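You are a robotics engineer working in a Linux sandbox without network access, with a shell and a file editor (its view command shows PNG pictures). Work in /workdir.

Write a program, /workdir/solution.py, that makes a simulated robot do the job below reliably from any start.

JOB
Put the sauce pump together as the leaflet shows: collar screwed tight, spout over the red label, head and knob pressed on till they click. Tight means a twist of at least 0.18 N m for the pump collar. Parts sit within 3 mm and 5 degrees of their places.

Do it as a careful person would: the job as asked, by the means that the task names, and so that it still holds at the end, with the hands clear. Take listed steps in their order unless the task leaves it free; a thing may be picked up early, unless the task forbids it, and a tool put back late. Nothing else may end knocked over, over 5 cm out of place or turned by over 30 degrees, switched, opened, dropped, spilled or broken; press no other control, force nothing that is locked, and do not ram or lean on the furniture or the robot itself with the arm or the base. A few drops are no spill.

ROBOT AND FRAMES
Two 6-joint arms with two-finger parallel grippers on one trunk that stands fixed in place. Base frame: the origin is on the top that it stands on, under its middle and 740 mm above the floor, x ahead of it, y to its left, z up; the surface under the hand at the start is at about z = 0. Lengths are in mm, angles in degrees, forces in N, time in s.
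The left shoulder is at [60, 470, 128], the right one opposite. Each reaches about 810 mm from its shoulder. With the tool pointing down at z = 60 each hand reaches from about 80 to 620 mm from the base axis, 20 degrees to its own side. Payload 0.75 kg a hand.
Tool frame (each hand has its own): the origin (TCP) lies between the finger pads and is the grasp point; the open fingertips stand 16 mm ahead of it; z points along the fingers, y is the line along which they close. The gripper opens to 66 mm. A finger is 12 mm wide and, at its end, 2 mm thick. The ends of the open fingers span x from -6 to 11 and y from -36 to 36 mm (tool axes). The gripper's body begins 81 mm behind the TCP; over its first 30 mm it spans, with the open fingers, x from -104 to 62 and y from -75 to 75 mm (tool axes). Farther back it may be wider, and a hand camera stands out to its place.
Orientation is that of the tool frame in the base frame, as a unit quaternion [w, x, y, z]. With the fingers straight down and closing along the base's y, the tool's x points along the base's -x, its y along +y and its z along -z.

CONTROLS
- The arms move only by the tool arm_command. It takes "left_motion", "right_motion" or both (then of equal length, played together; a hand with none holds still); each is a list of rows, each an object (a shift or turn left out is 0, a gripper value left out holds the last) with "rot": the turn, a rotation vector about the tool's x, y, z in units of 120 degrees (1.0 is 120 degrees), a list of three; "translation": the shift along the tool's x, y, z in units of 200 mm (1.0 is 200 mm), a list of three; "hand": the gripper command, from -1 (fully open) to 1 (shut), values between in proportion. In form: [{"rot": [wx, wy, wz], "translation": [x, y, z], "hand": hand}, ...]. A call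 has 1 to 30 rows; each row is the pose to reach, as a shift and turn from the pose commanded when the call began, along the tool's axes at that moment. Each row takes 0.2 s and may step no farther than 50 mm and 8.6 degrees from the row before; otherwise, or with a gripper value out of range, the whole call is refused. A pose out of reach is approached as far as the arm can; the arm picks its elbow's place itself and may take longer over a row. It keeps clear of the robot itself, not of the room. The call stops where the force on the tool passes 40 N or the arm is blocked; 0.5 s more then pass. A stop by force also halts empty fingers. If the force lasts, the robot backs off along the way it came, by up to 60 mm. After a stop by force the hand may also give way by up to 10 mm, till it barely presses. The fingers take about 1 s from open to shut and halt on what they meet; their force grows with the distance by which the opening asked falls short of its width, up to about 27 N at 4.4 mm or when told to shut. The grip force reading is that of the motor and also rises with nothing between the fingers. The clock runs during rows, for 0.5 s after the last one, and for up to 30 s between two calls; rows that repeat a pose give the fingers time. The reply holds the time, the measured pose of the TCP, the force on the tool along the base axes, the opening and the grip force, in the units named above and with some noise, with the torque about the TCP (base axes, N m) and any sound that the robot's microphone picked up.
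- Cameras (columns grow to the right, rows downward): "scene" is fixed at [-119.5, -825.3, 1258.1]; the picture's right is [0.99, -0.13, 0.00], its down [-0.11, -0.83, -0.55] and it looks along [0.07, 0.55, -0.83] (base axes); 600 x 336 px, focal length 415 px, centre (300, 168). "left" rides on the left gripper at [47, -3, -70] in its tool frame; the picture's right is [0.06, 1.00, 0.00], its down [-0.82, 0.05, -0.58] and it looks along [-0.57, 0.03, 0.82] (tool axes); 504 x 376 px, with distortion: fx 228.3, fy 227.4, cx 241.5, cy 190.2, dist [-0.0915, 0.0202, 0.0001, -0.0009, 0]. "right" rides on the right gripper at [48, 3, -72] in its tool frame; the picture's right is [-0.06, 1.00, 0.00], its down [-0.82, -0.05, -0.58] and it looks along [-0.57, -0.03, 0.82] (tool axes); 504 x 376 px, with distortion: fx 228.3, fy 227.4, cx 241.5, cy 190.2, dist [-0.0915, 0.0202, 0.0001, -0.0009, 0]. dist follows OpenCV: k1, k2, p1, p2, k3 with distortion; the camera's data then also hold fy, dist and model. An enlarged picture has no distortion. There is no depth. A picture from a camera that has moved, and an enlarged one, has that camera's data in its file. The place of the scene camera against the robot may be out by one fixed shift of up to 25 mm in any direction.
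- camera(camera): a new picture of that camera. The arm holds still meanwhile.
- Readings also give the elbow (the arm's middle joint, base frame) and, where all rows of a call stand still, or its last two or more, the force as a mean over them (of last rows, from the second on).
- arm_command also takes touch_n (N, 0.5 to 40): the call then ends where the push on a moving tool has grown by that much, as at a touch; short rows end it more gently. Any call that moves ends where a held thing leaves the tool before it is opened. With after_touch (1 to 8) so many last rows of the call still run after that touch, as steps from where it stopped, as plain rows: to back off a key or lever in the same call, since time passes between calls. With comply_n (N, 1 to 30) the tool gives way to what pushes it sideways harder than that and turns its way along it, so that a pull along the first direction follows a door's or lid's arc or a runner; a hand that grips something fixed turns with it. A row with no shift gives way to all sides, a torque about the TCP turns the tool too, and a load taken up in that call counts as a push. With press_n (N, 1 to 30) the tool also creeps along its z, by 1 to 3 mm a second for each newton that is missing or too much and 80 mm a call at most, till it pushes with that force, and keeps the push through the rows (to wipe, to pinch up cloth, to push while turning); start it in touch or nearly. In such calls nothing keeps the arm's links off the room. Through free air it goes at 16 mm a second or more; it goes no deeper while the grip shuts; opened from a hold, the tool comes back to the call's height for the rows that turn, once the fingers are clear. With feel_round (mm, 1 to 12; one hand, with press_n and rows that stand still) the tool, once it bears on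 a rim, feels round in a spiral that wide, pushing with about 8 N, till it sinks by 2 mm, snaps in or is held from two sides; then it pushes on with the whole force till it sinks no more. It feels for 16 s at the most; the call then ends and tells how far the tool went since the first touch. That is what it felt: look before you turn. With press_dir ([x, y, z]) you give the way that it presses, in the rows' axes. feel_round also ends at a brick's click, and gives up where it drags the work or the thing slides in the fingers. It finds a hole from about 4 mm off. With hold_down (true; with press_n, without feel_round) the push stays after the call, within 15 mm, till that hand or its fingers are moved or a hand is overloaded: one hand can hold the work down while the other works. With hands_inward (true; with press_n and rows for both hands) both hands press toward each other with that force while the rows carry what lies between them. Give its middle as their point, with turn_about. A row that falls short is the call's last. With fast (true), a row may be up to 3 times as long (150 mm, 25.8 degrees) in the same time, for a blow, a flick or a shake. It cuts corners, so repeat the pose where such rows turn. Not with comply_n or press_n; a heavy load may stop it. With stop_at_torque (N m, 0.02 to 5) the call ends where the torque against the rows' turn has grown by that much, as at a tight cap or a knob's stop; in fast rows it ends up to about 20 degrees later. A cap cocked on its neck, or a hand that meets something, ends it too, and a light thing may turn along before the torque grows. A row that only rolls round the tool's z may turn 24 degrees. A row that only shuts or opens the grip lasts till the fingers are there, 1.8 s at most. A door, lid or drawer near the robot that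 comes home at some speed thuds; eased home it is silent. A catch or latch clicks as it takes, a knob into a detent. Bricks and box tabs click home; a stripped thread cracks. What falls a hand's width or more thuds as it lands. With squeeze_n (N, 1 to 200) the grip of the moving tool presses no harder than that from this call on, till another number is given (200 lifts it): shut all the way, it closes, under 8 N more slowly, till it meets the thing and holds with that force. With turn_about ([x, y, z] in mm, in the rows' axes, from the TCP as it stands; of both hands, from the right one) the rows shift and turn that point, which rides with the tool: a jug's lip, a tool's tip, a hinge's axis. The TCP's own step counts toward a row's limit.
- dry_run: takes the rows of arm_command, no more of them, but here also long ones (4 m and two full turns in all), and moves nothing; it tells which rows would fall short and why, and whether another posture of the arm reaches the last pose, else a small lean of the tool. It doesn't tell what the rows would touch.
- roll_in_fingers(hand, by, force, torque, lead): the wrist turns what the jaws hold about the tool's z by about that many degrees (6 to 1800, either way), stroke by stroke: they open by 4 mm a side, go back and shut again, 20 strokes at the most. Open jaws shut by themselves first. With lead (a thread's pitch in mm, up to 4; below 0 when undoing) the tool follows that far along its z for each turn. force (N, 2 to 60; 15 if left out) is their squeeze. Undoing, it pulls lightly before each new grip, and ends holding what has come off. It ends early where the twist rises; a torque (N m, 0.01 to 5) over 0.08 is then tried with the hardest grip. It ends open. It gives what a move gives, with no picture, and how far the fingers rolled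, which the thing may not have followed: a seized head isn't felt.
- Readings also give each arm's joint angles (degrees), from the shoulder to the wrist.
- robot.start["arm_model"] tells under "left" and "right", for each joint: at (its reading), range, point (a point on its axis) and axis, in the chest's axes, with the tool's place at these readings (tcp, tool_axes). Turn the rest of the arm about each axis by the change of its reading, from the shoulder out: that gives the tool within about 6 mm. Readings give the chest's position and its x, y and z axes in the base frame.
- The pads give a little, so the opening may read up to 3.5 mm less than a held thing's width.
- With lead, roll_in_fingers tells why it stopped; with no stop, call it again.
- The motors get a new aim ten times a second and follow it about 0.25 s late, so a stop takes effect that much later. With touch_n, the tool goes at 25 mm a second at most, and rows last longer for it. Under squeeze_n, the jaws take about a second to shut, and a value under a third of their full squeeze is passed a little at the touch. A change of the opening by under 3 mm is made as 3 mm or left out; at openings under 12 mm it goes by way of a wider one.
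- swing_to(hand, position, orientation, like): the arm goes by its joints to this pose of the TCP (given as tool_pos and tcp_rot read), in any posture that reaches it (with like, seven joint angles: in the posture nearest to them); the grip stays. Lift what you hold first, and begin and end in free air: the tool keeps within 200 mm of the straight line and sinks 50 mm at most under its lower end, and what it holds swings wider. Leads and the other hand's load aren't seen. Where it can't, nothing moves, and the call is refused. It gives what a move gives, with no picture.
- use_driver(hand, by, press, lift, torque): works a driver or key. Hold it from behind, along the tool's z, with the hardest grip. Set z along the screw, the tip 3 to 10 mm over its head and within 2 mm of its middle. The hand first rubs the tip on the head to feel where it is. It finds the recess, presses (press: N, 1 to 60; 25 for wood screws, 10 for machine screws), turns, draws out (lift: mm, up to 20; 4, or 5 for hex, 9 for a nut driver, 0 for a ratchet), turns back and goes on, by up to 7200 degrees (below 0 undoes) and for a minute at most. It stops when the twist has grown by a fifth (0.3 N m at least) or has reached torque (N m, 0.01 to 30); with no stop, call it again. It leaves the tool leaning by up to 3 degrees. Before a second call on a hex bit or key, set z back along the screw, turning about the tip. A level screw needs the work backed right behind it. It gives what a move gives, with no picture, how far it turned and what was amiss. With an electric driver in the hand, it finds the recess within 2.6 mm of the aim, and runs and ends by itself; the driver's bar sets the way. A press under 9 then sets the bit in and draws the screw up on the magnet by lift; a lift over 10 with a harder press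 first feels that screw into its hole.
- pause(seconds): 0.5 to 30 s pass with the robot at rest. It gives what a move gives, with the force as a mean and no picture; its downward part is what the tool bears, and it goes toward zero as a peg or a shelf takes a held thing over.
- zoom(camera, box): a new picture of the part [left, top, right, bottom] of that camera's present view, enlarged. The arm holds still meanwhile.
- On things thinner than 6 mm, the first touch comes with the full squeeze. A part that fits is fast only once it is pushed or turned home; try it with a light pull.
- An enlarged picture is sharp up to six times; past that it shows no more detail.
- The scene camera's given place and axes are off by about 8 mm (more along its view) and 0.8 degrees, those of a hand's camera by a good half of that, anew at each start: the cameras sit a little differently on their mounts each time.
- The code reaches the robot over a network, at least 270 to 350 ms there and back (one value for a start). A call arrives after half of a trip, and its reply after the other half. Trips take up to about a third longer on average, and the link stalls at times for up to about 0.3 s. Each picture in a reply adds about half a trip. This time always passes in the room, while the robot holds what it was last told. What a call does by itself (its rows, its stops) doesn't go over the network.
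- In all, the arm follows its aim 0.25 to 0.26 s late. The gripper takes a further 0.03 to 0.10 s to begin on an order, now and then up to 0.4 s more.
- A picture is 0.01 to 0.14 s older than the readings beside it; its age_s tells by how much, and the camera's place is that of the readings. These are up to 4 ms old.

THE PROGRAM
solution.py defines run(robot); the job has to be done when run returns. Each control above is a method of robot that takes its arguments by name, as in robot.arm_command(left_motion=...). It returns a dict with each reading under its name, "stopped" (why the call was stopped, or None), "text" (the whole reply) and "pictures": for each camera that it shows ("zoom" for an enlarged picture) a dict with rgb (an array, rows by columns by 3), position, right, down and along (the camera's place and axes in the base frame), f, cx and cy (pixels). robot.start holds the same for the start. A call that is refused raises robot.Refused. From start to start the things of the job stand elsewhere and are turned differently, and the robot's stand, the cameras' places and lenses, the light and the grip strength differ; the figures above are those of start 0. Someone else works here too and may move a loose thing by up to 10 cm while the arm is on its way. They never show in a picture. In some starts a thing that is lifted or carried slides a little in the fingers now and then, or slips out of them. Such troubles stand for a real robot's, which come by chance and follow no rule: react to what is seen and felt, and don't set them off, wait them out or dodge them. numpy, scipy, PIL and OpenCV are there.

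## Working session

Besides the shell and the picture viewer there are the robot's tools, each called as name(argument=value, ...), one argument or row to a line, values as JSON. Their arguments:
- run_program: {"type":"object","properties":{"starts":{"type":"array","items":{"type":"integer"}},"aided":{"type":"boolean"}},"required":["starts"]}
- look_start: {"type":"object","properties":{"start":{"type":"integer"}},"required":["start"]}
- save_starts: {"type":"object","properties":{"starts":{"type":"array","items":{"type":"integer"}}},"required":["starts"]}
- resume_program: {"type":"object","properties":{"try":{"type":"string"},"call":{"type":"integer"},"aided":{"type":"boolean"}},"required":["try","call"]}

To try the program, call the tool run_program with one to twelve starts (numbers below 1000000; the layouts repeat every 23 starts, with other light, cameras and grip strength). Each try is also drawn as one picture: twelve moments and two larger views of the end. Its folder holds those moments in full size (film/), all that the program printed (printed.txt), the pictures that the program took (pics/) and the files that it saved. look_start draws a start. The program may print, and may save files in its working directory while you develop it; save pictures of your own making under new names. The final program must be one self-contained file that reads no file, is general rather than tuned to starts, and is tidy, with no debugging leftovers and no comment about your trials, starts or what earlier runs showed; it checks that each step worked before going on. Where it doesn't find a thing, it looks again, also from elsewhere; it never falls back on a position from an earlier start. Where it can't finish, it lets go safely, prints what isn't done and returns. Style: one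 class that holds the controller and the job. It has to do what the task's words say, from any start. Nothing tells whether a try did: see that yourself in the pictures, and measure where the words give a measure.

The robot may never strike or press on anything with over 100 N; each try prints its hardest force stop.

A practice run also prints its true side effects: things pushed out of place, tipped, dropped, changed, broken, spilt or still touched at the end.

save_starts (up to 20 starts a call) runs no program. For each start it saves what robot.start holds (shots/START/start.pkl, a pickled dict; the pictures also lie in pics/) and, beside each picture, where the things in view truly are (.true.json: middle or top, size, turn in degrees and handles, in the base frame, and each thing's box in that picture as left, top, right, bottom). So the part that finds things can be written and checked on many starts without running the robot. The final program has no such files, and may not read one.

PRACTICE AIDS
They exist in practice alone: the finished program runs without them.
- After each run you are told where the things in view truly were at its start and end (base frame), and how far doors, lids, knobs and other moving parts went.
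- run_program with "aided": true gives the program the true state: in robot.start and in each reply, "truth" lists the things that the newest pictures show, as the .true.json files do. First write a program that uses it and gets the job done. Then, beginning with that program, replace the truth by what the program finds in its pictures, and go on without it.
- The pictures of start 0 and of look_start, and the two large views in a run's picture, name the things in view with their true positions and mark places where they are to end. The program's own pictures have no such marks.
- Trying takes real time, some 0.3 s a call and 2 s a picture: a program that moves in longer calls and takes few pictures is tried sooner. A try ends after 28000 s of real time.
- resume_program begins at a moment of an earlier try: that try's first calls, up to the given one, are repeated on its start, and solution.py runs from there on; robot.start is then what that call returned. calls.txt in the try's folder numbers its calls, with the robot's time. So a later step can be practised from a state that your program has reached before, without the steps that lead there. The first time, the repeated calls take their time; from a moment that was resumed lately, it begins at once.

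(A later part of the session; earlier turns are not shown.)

View /workdir/tmp/h0.png

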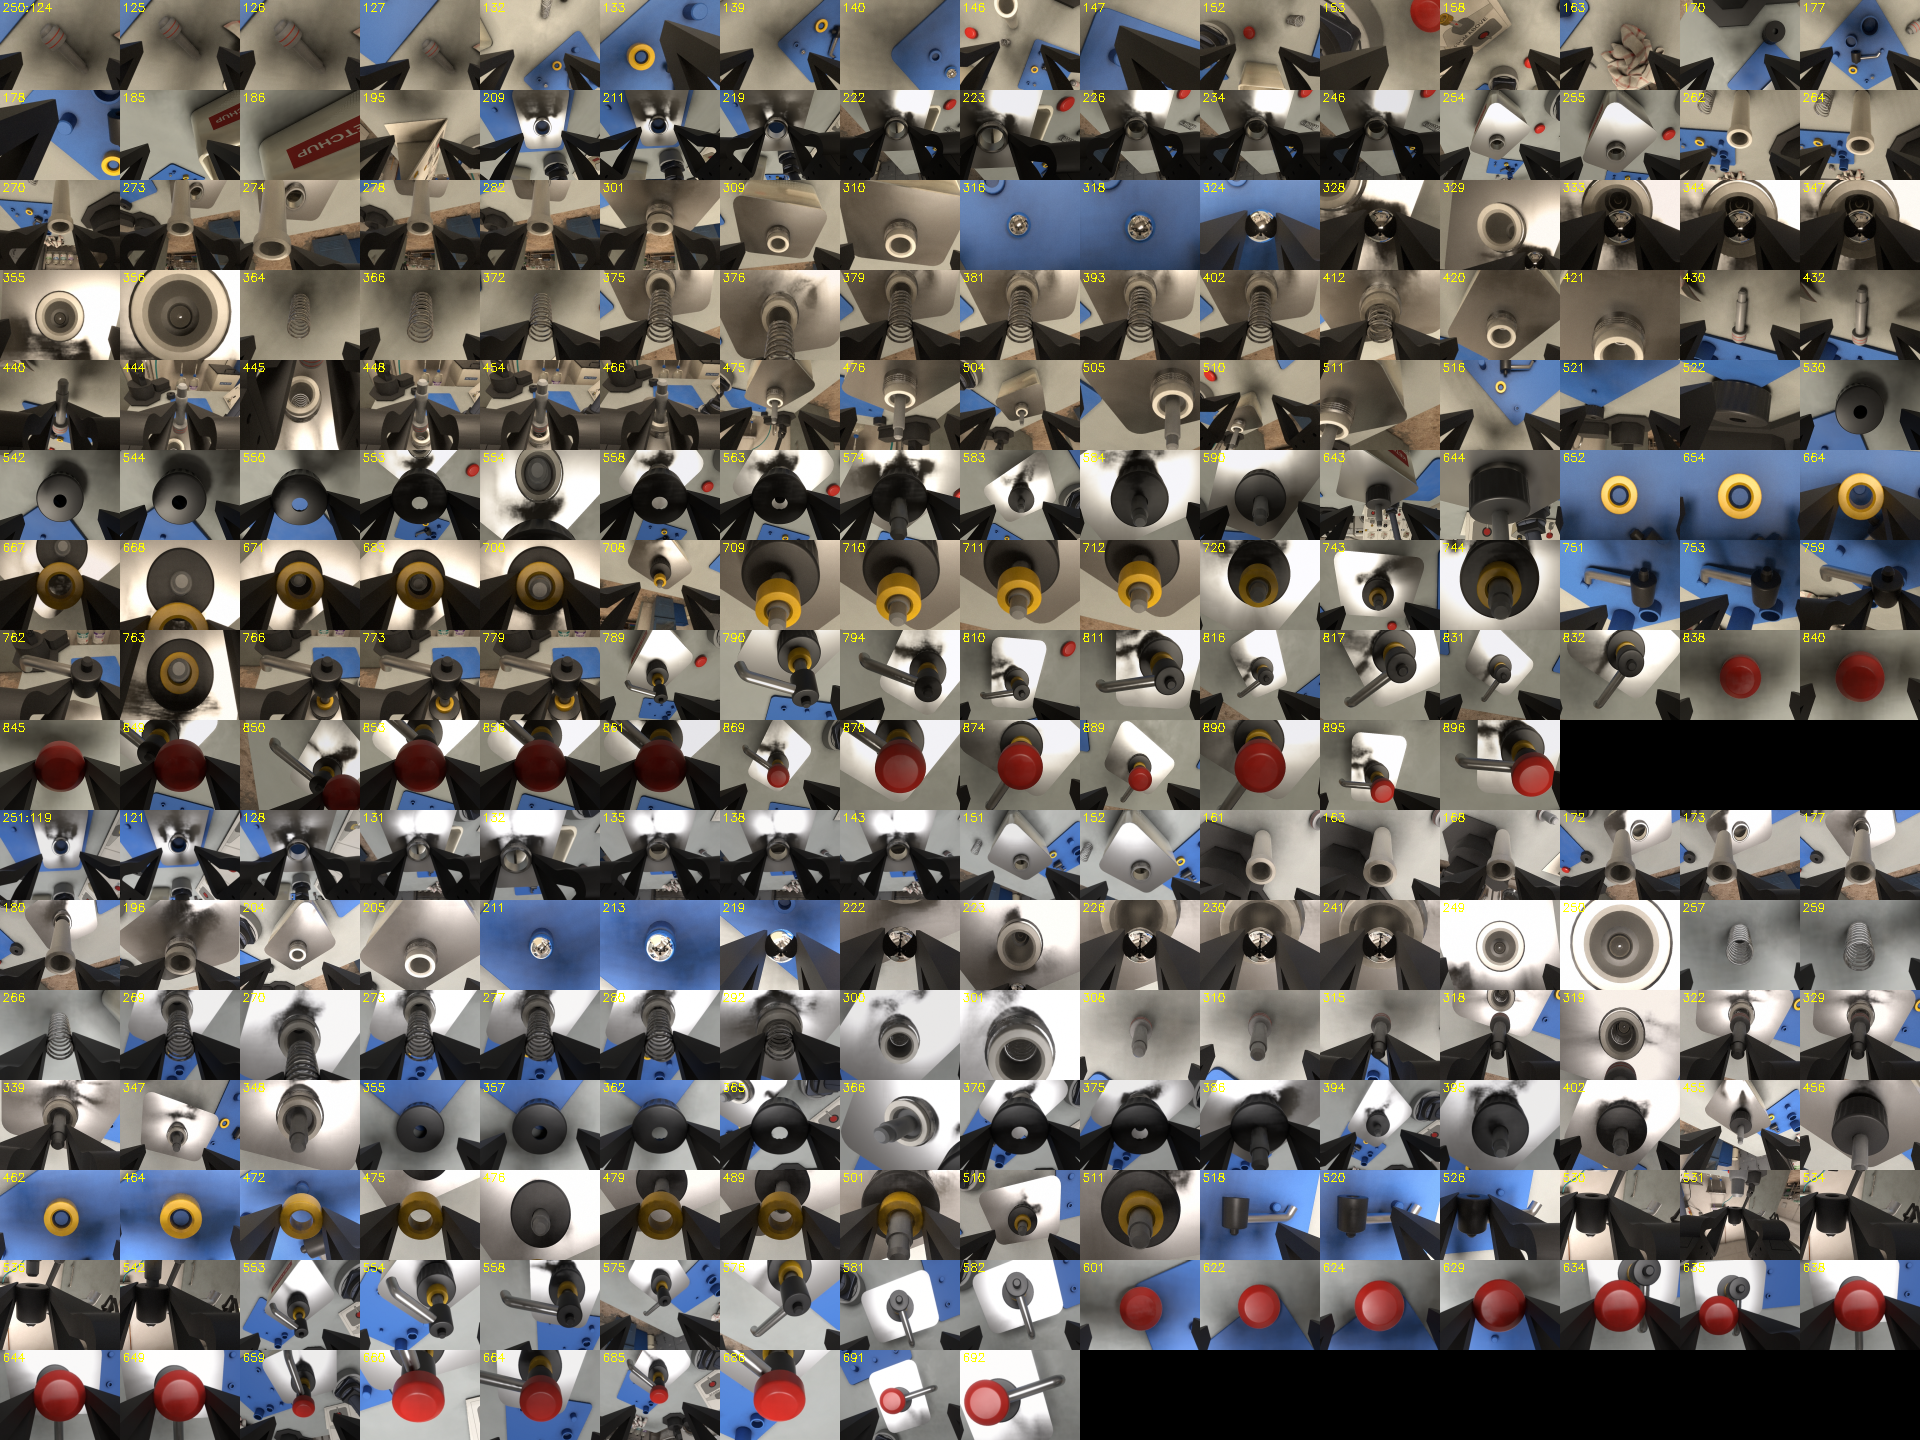

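View /workdir/tmp/h1.png

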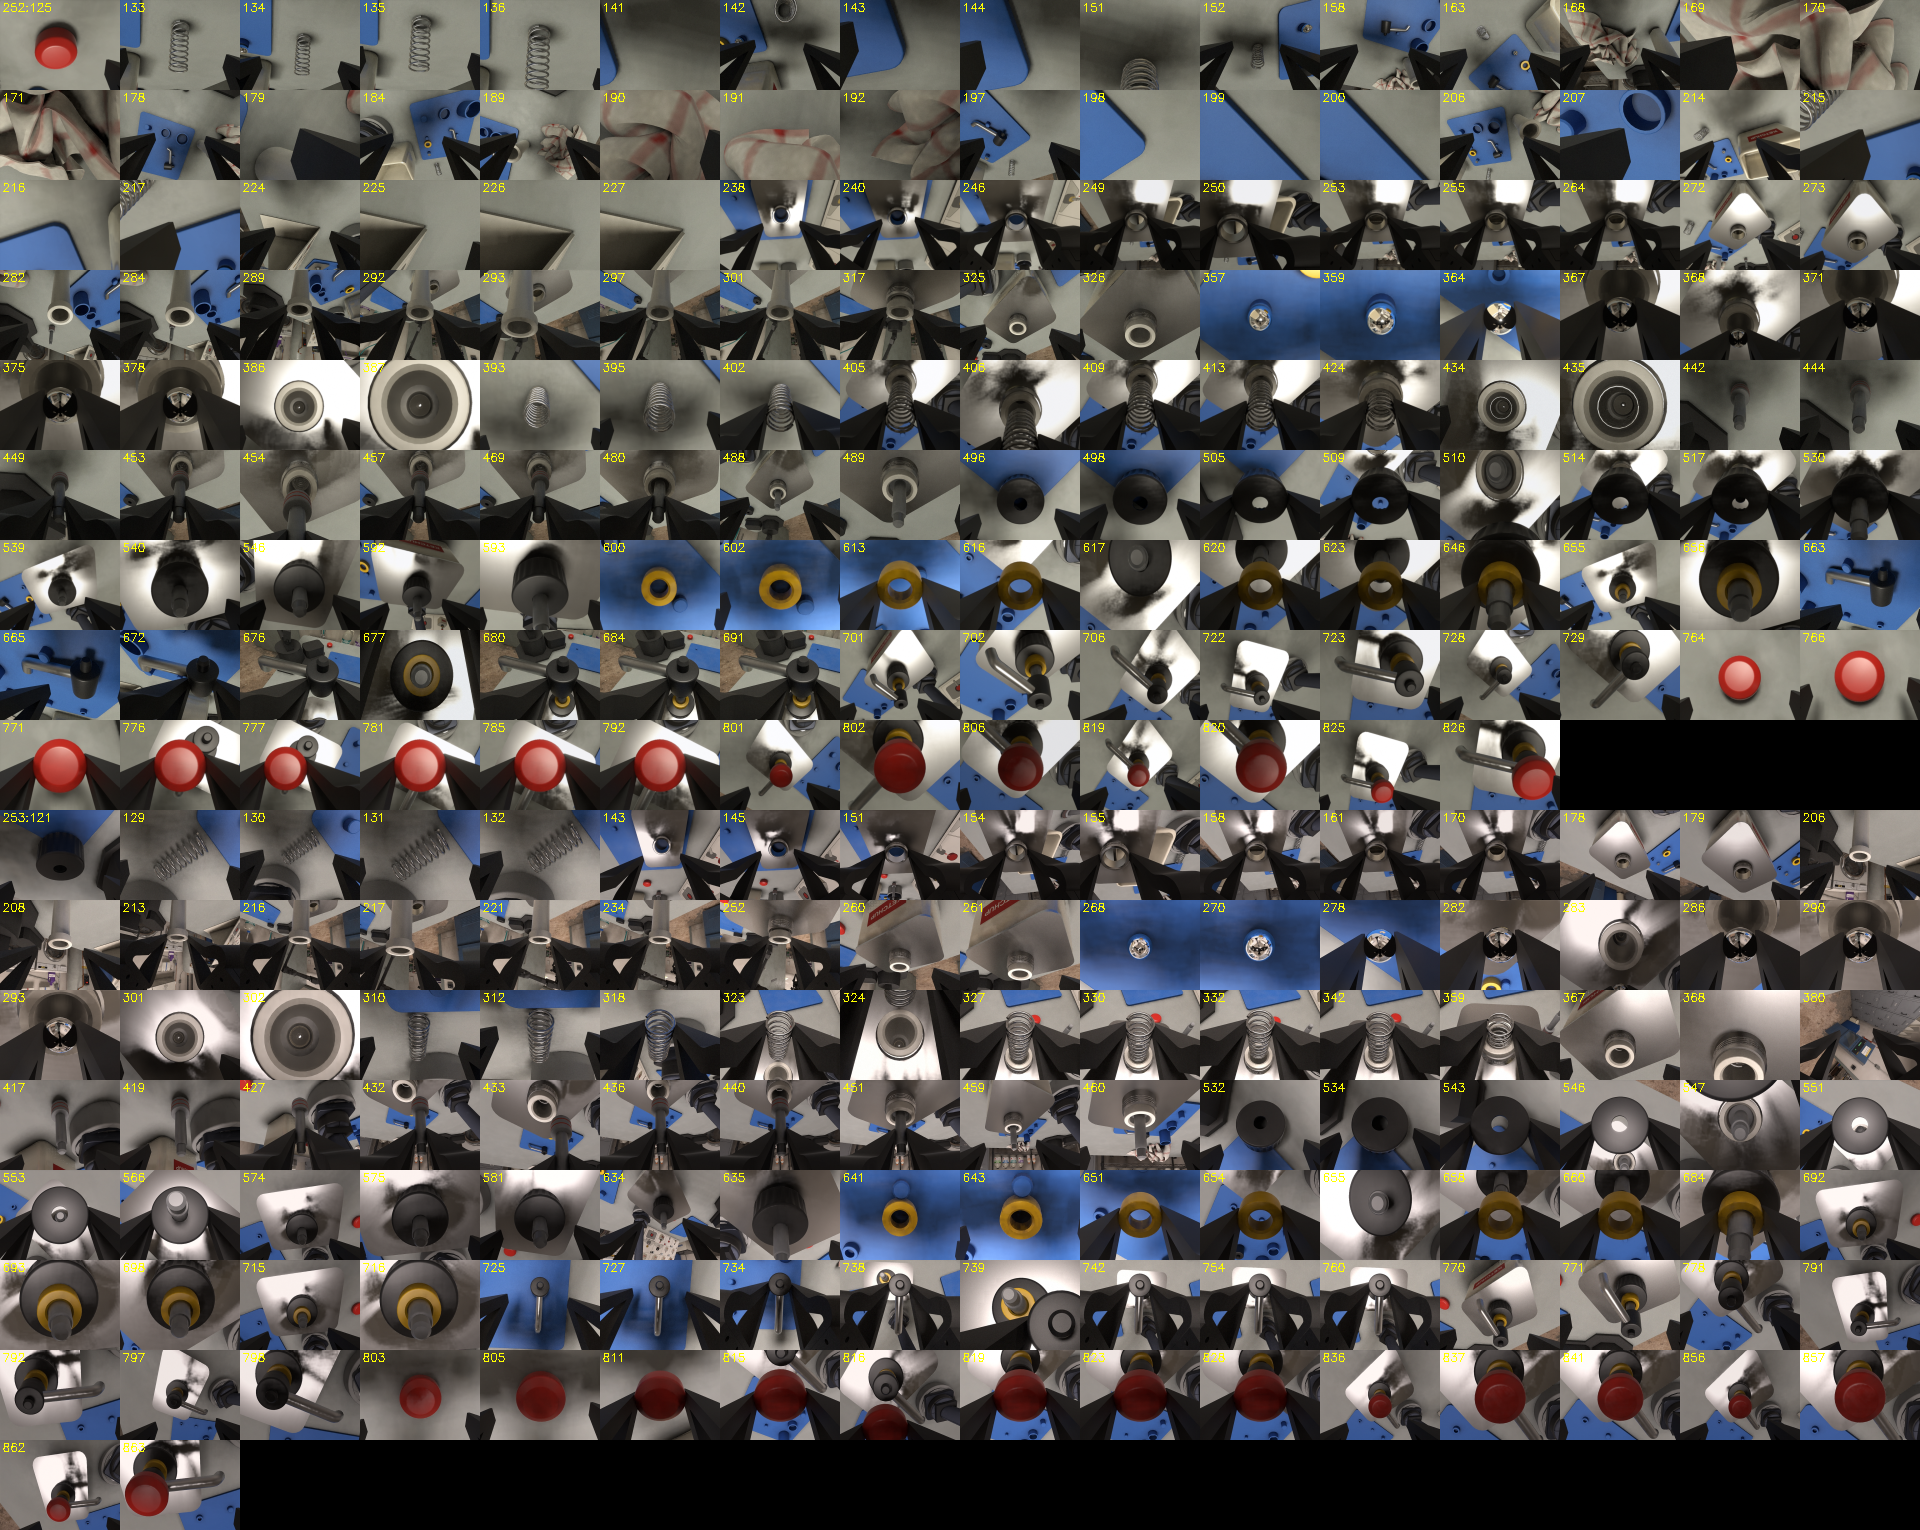

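View /workdir/tmp/h2.png

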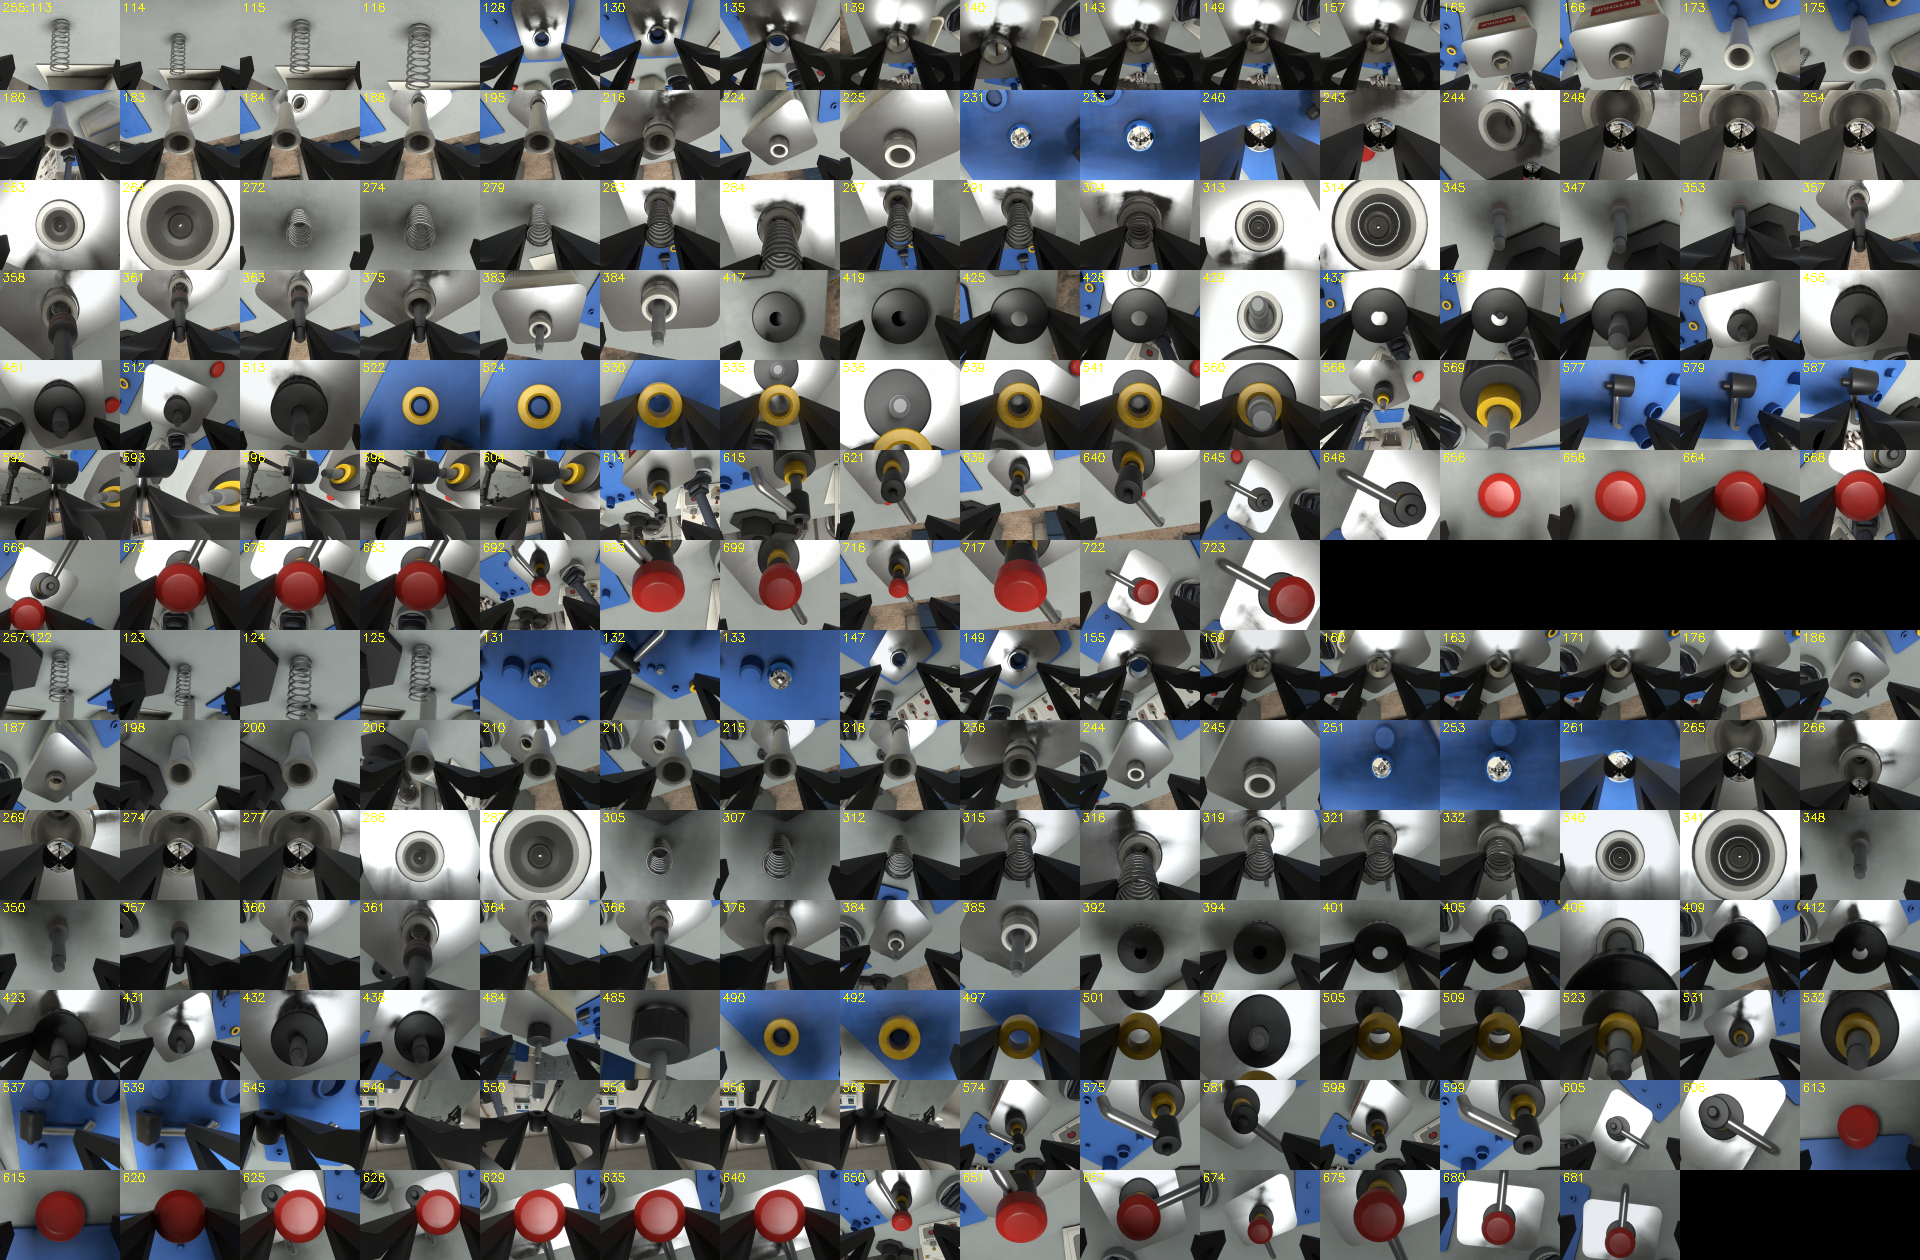

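View /workdir/tmp/h3.png

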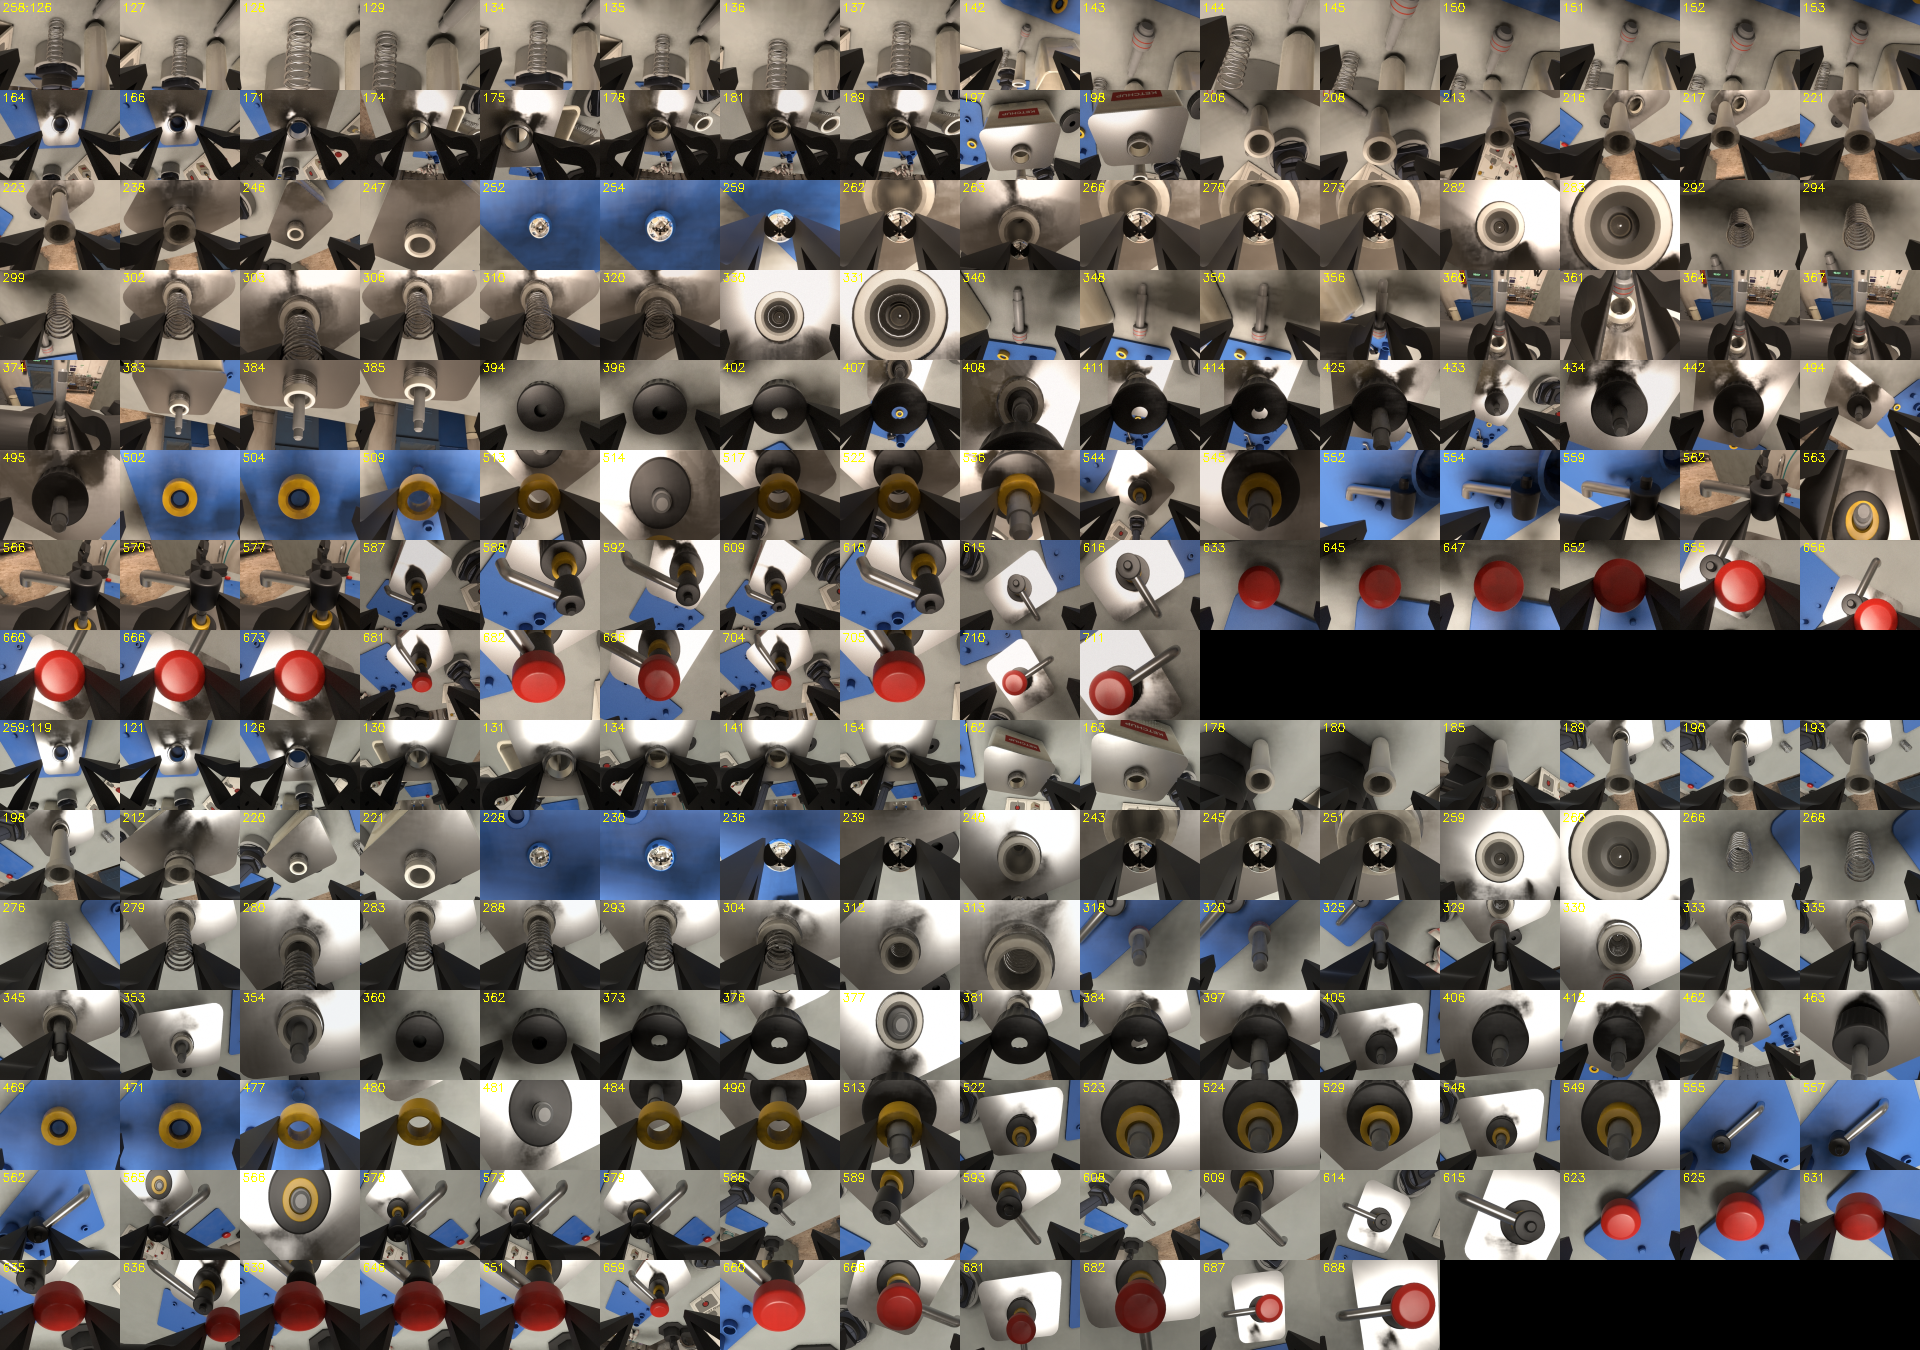

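```bash
cd /workdir && cmp solution.py runs/051_start259/solution.py && echo "identical to the tested file"; grep -nE "open\(|pickle|truth|LOG|import os|import sys|__import__|imwrite|imread|np\.load|TODO|debug|trial|start [0-9]" solution.py; echo "--- classes/prints"; grep -nE "^class |print\(" solution.py; echo "--- comments"; grep -nE "#" solution.py | cut -c1-150; tail -4 solution.py
```

```text
identical to the tested file
--- classes/prints
907:class PumpJob:
2146:        print(f'Given up: {self.trouble}.')
2169:        print('Not done: ' + ', '.join(to_do) if to_do else 'The pump is put together.')
--- comments
20:# ---------------------------------------------------------------- poses
88:# ---------------------------------------------------------------- shapes
300:# ---------------------------------------------------------------- the things on the table
338:# A part goes on its mate. Over the table, its foot is at the height entry when they meet, at safe when it
339:# would stay by itself, at loose when it is let go, and at seat in the end; the hand aims lower than loose by push.
340:# face gives the height and the gap at which fingertips press on it.
383:# Where the ball may perch on the board's pegs.
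387:# The robot's leaning pole and the feet of its arms.
401:# ---------------------------------------------------------------- pictures
706:# ---------------------------------------------------------------- the arm
714:# How far each joint's aim must lead it: by friction, by friction per N m and by give per N m.
718:# The likely size of the arm's errors: joint zeros, bending per N m, its foot and its tool.
848:# ---------------------------------------------------------------- the controller and the job
863:# The twist that the wrist is to read, its own friction included; less will do the longer the fingers slip.
928:    # ------------------------------------------------------------ moving
1126:    # ------------------------------------------------------------ looking
1199:            fit.belief *= 1.35  # its wire stands out less from the table and its own shadow when it lies
1244:    # ------------------------------------------------------------ finding the parts
1458:    # ------------------------------------------------------------ calibration
1575:    # ------------------------------------------------------------ planning
1748:    # ------------------------------------------------------------ handling
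2017:    # ------------------------------------------------------------ the job


def run(robot):
    PumpJob(robot).run()
```

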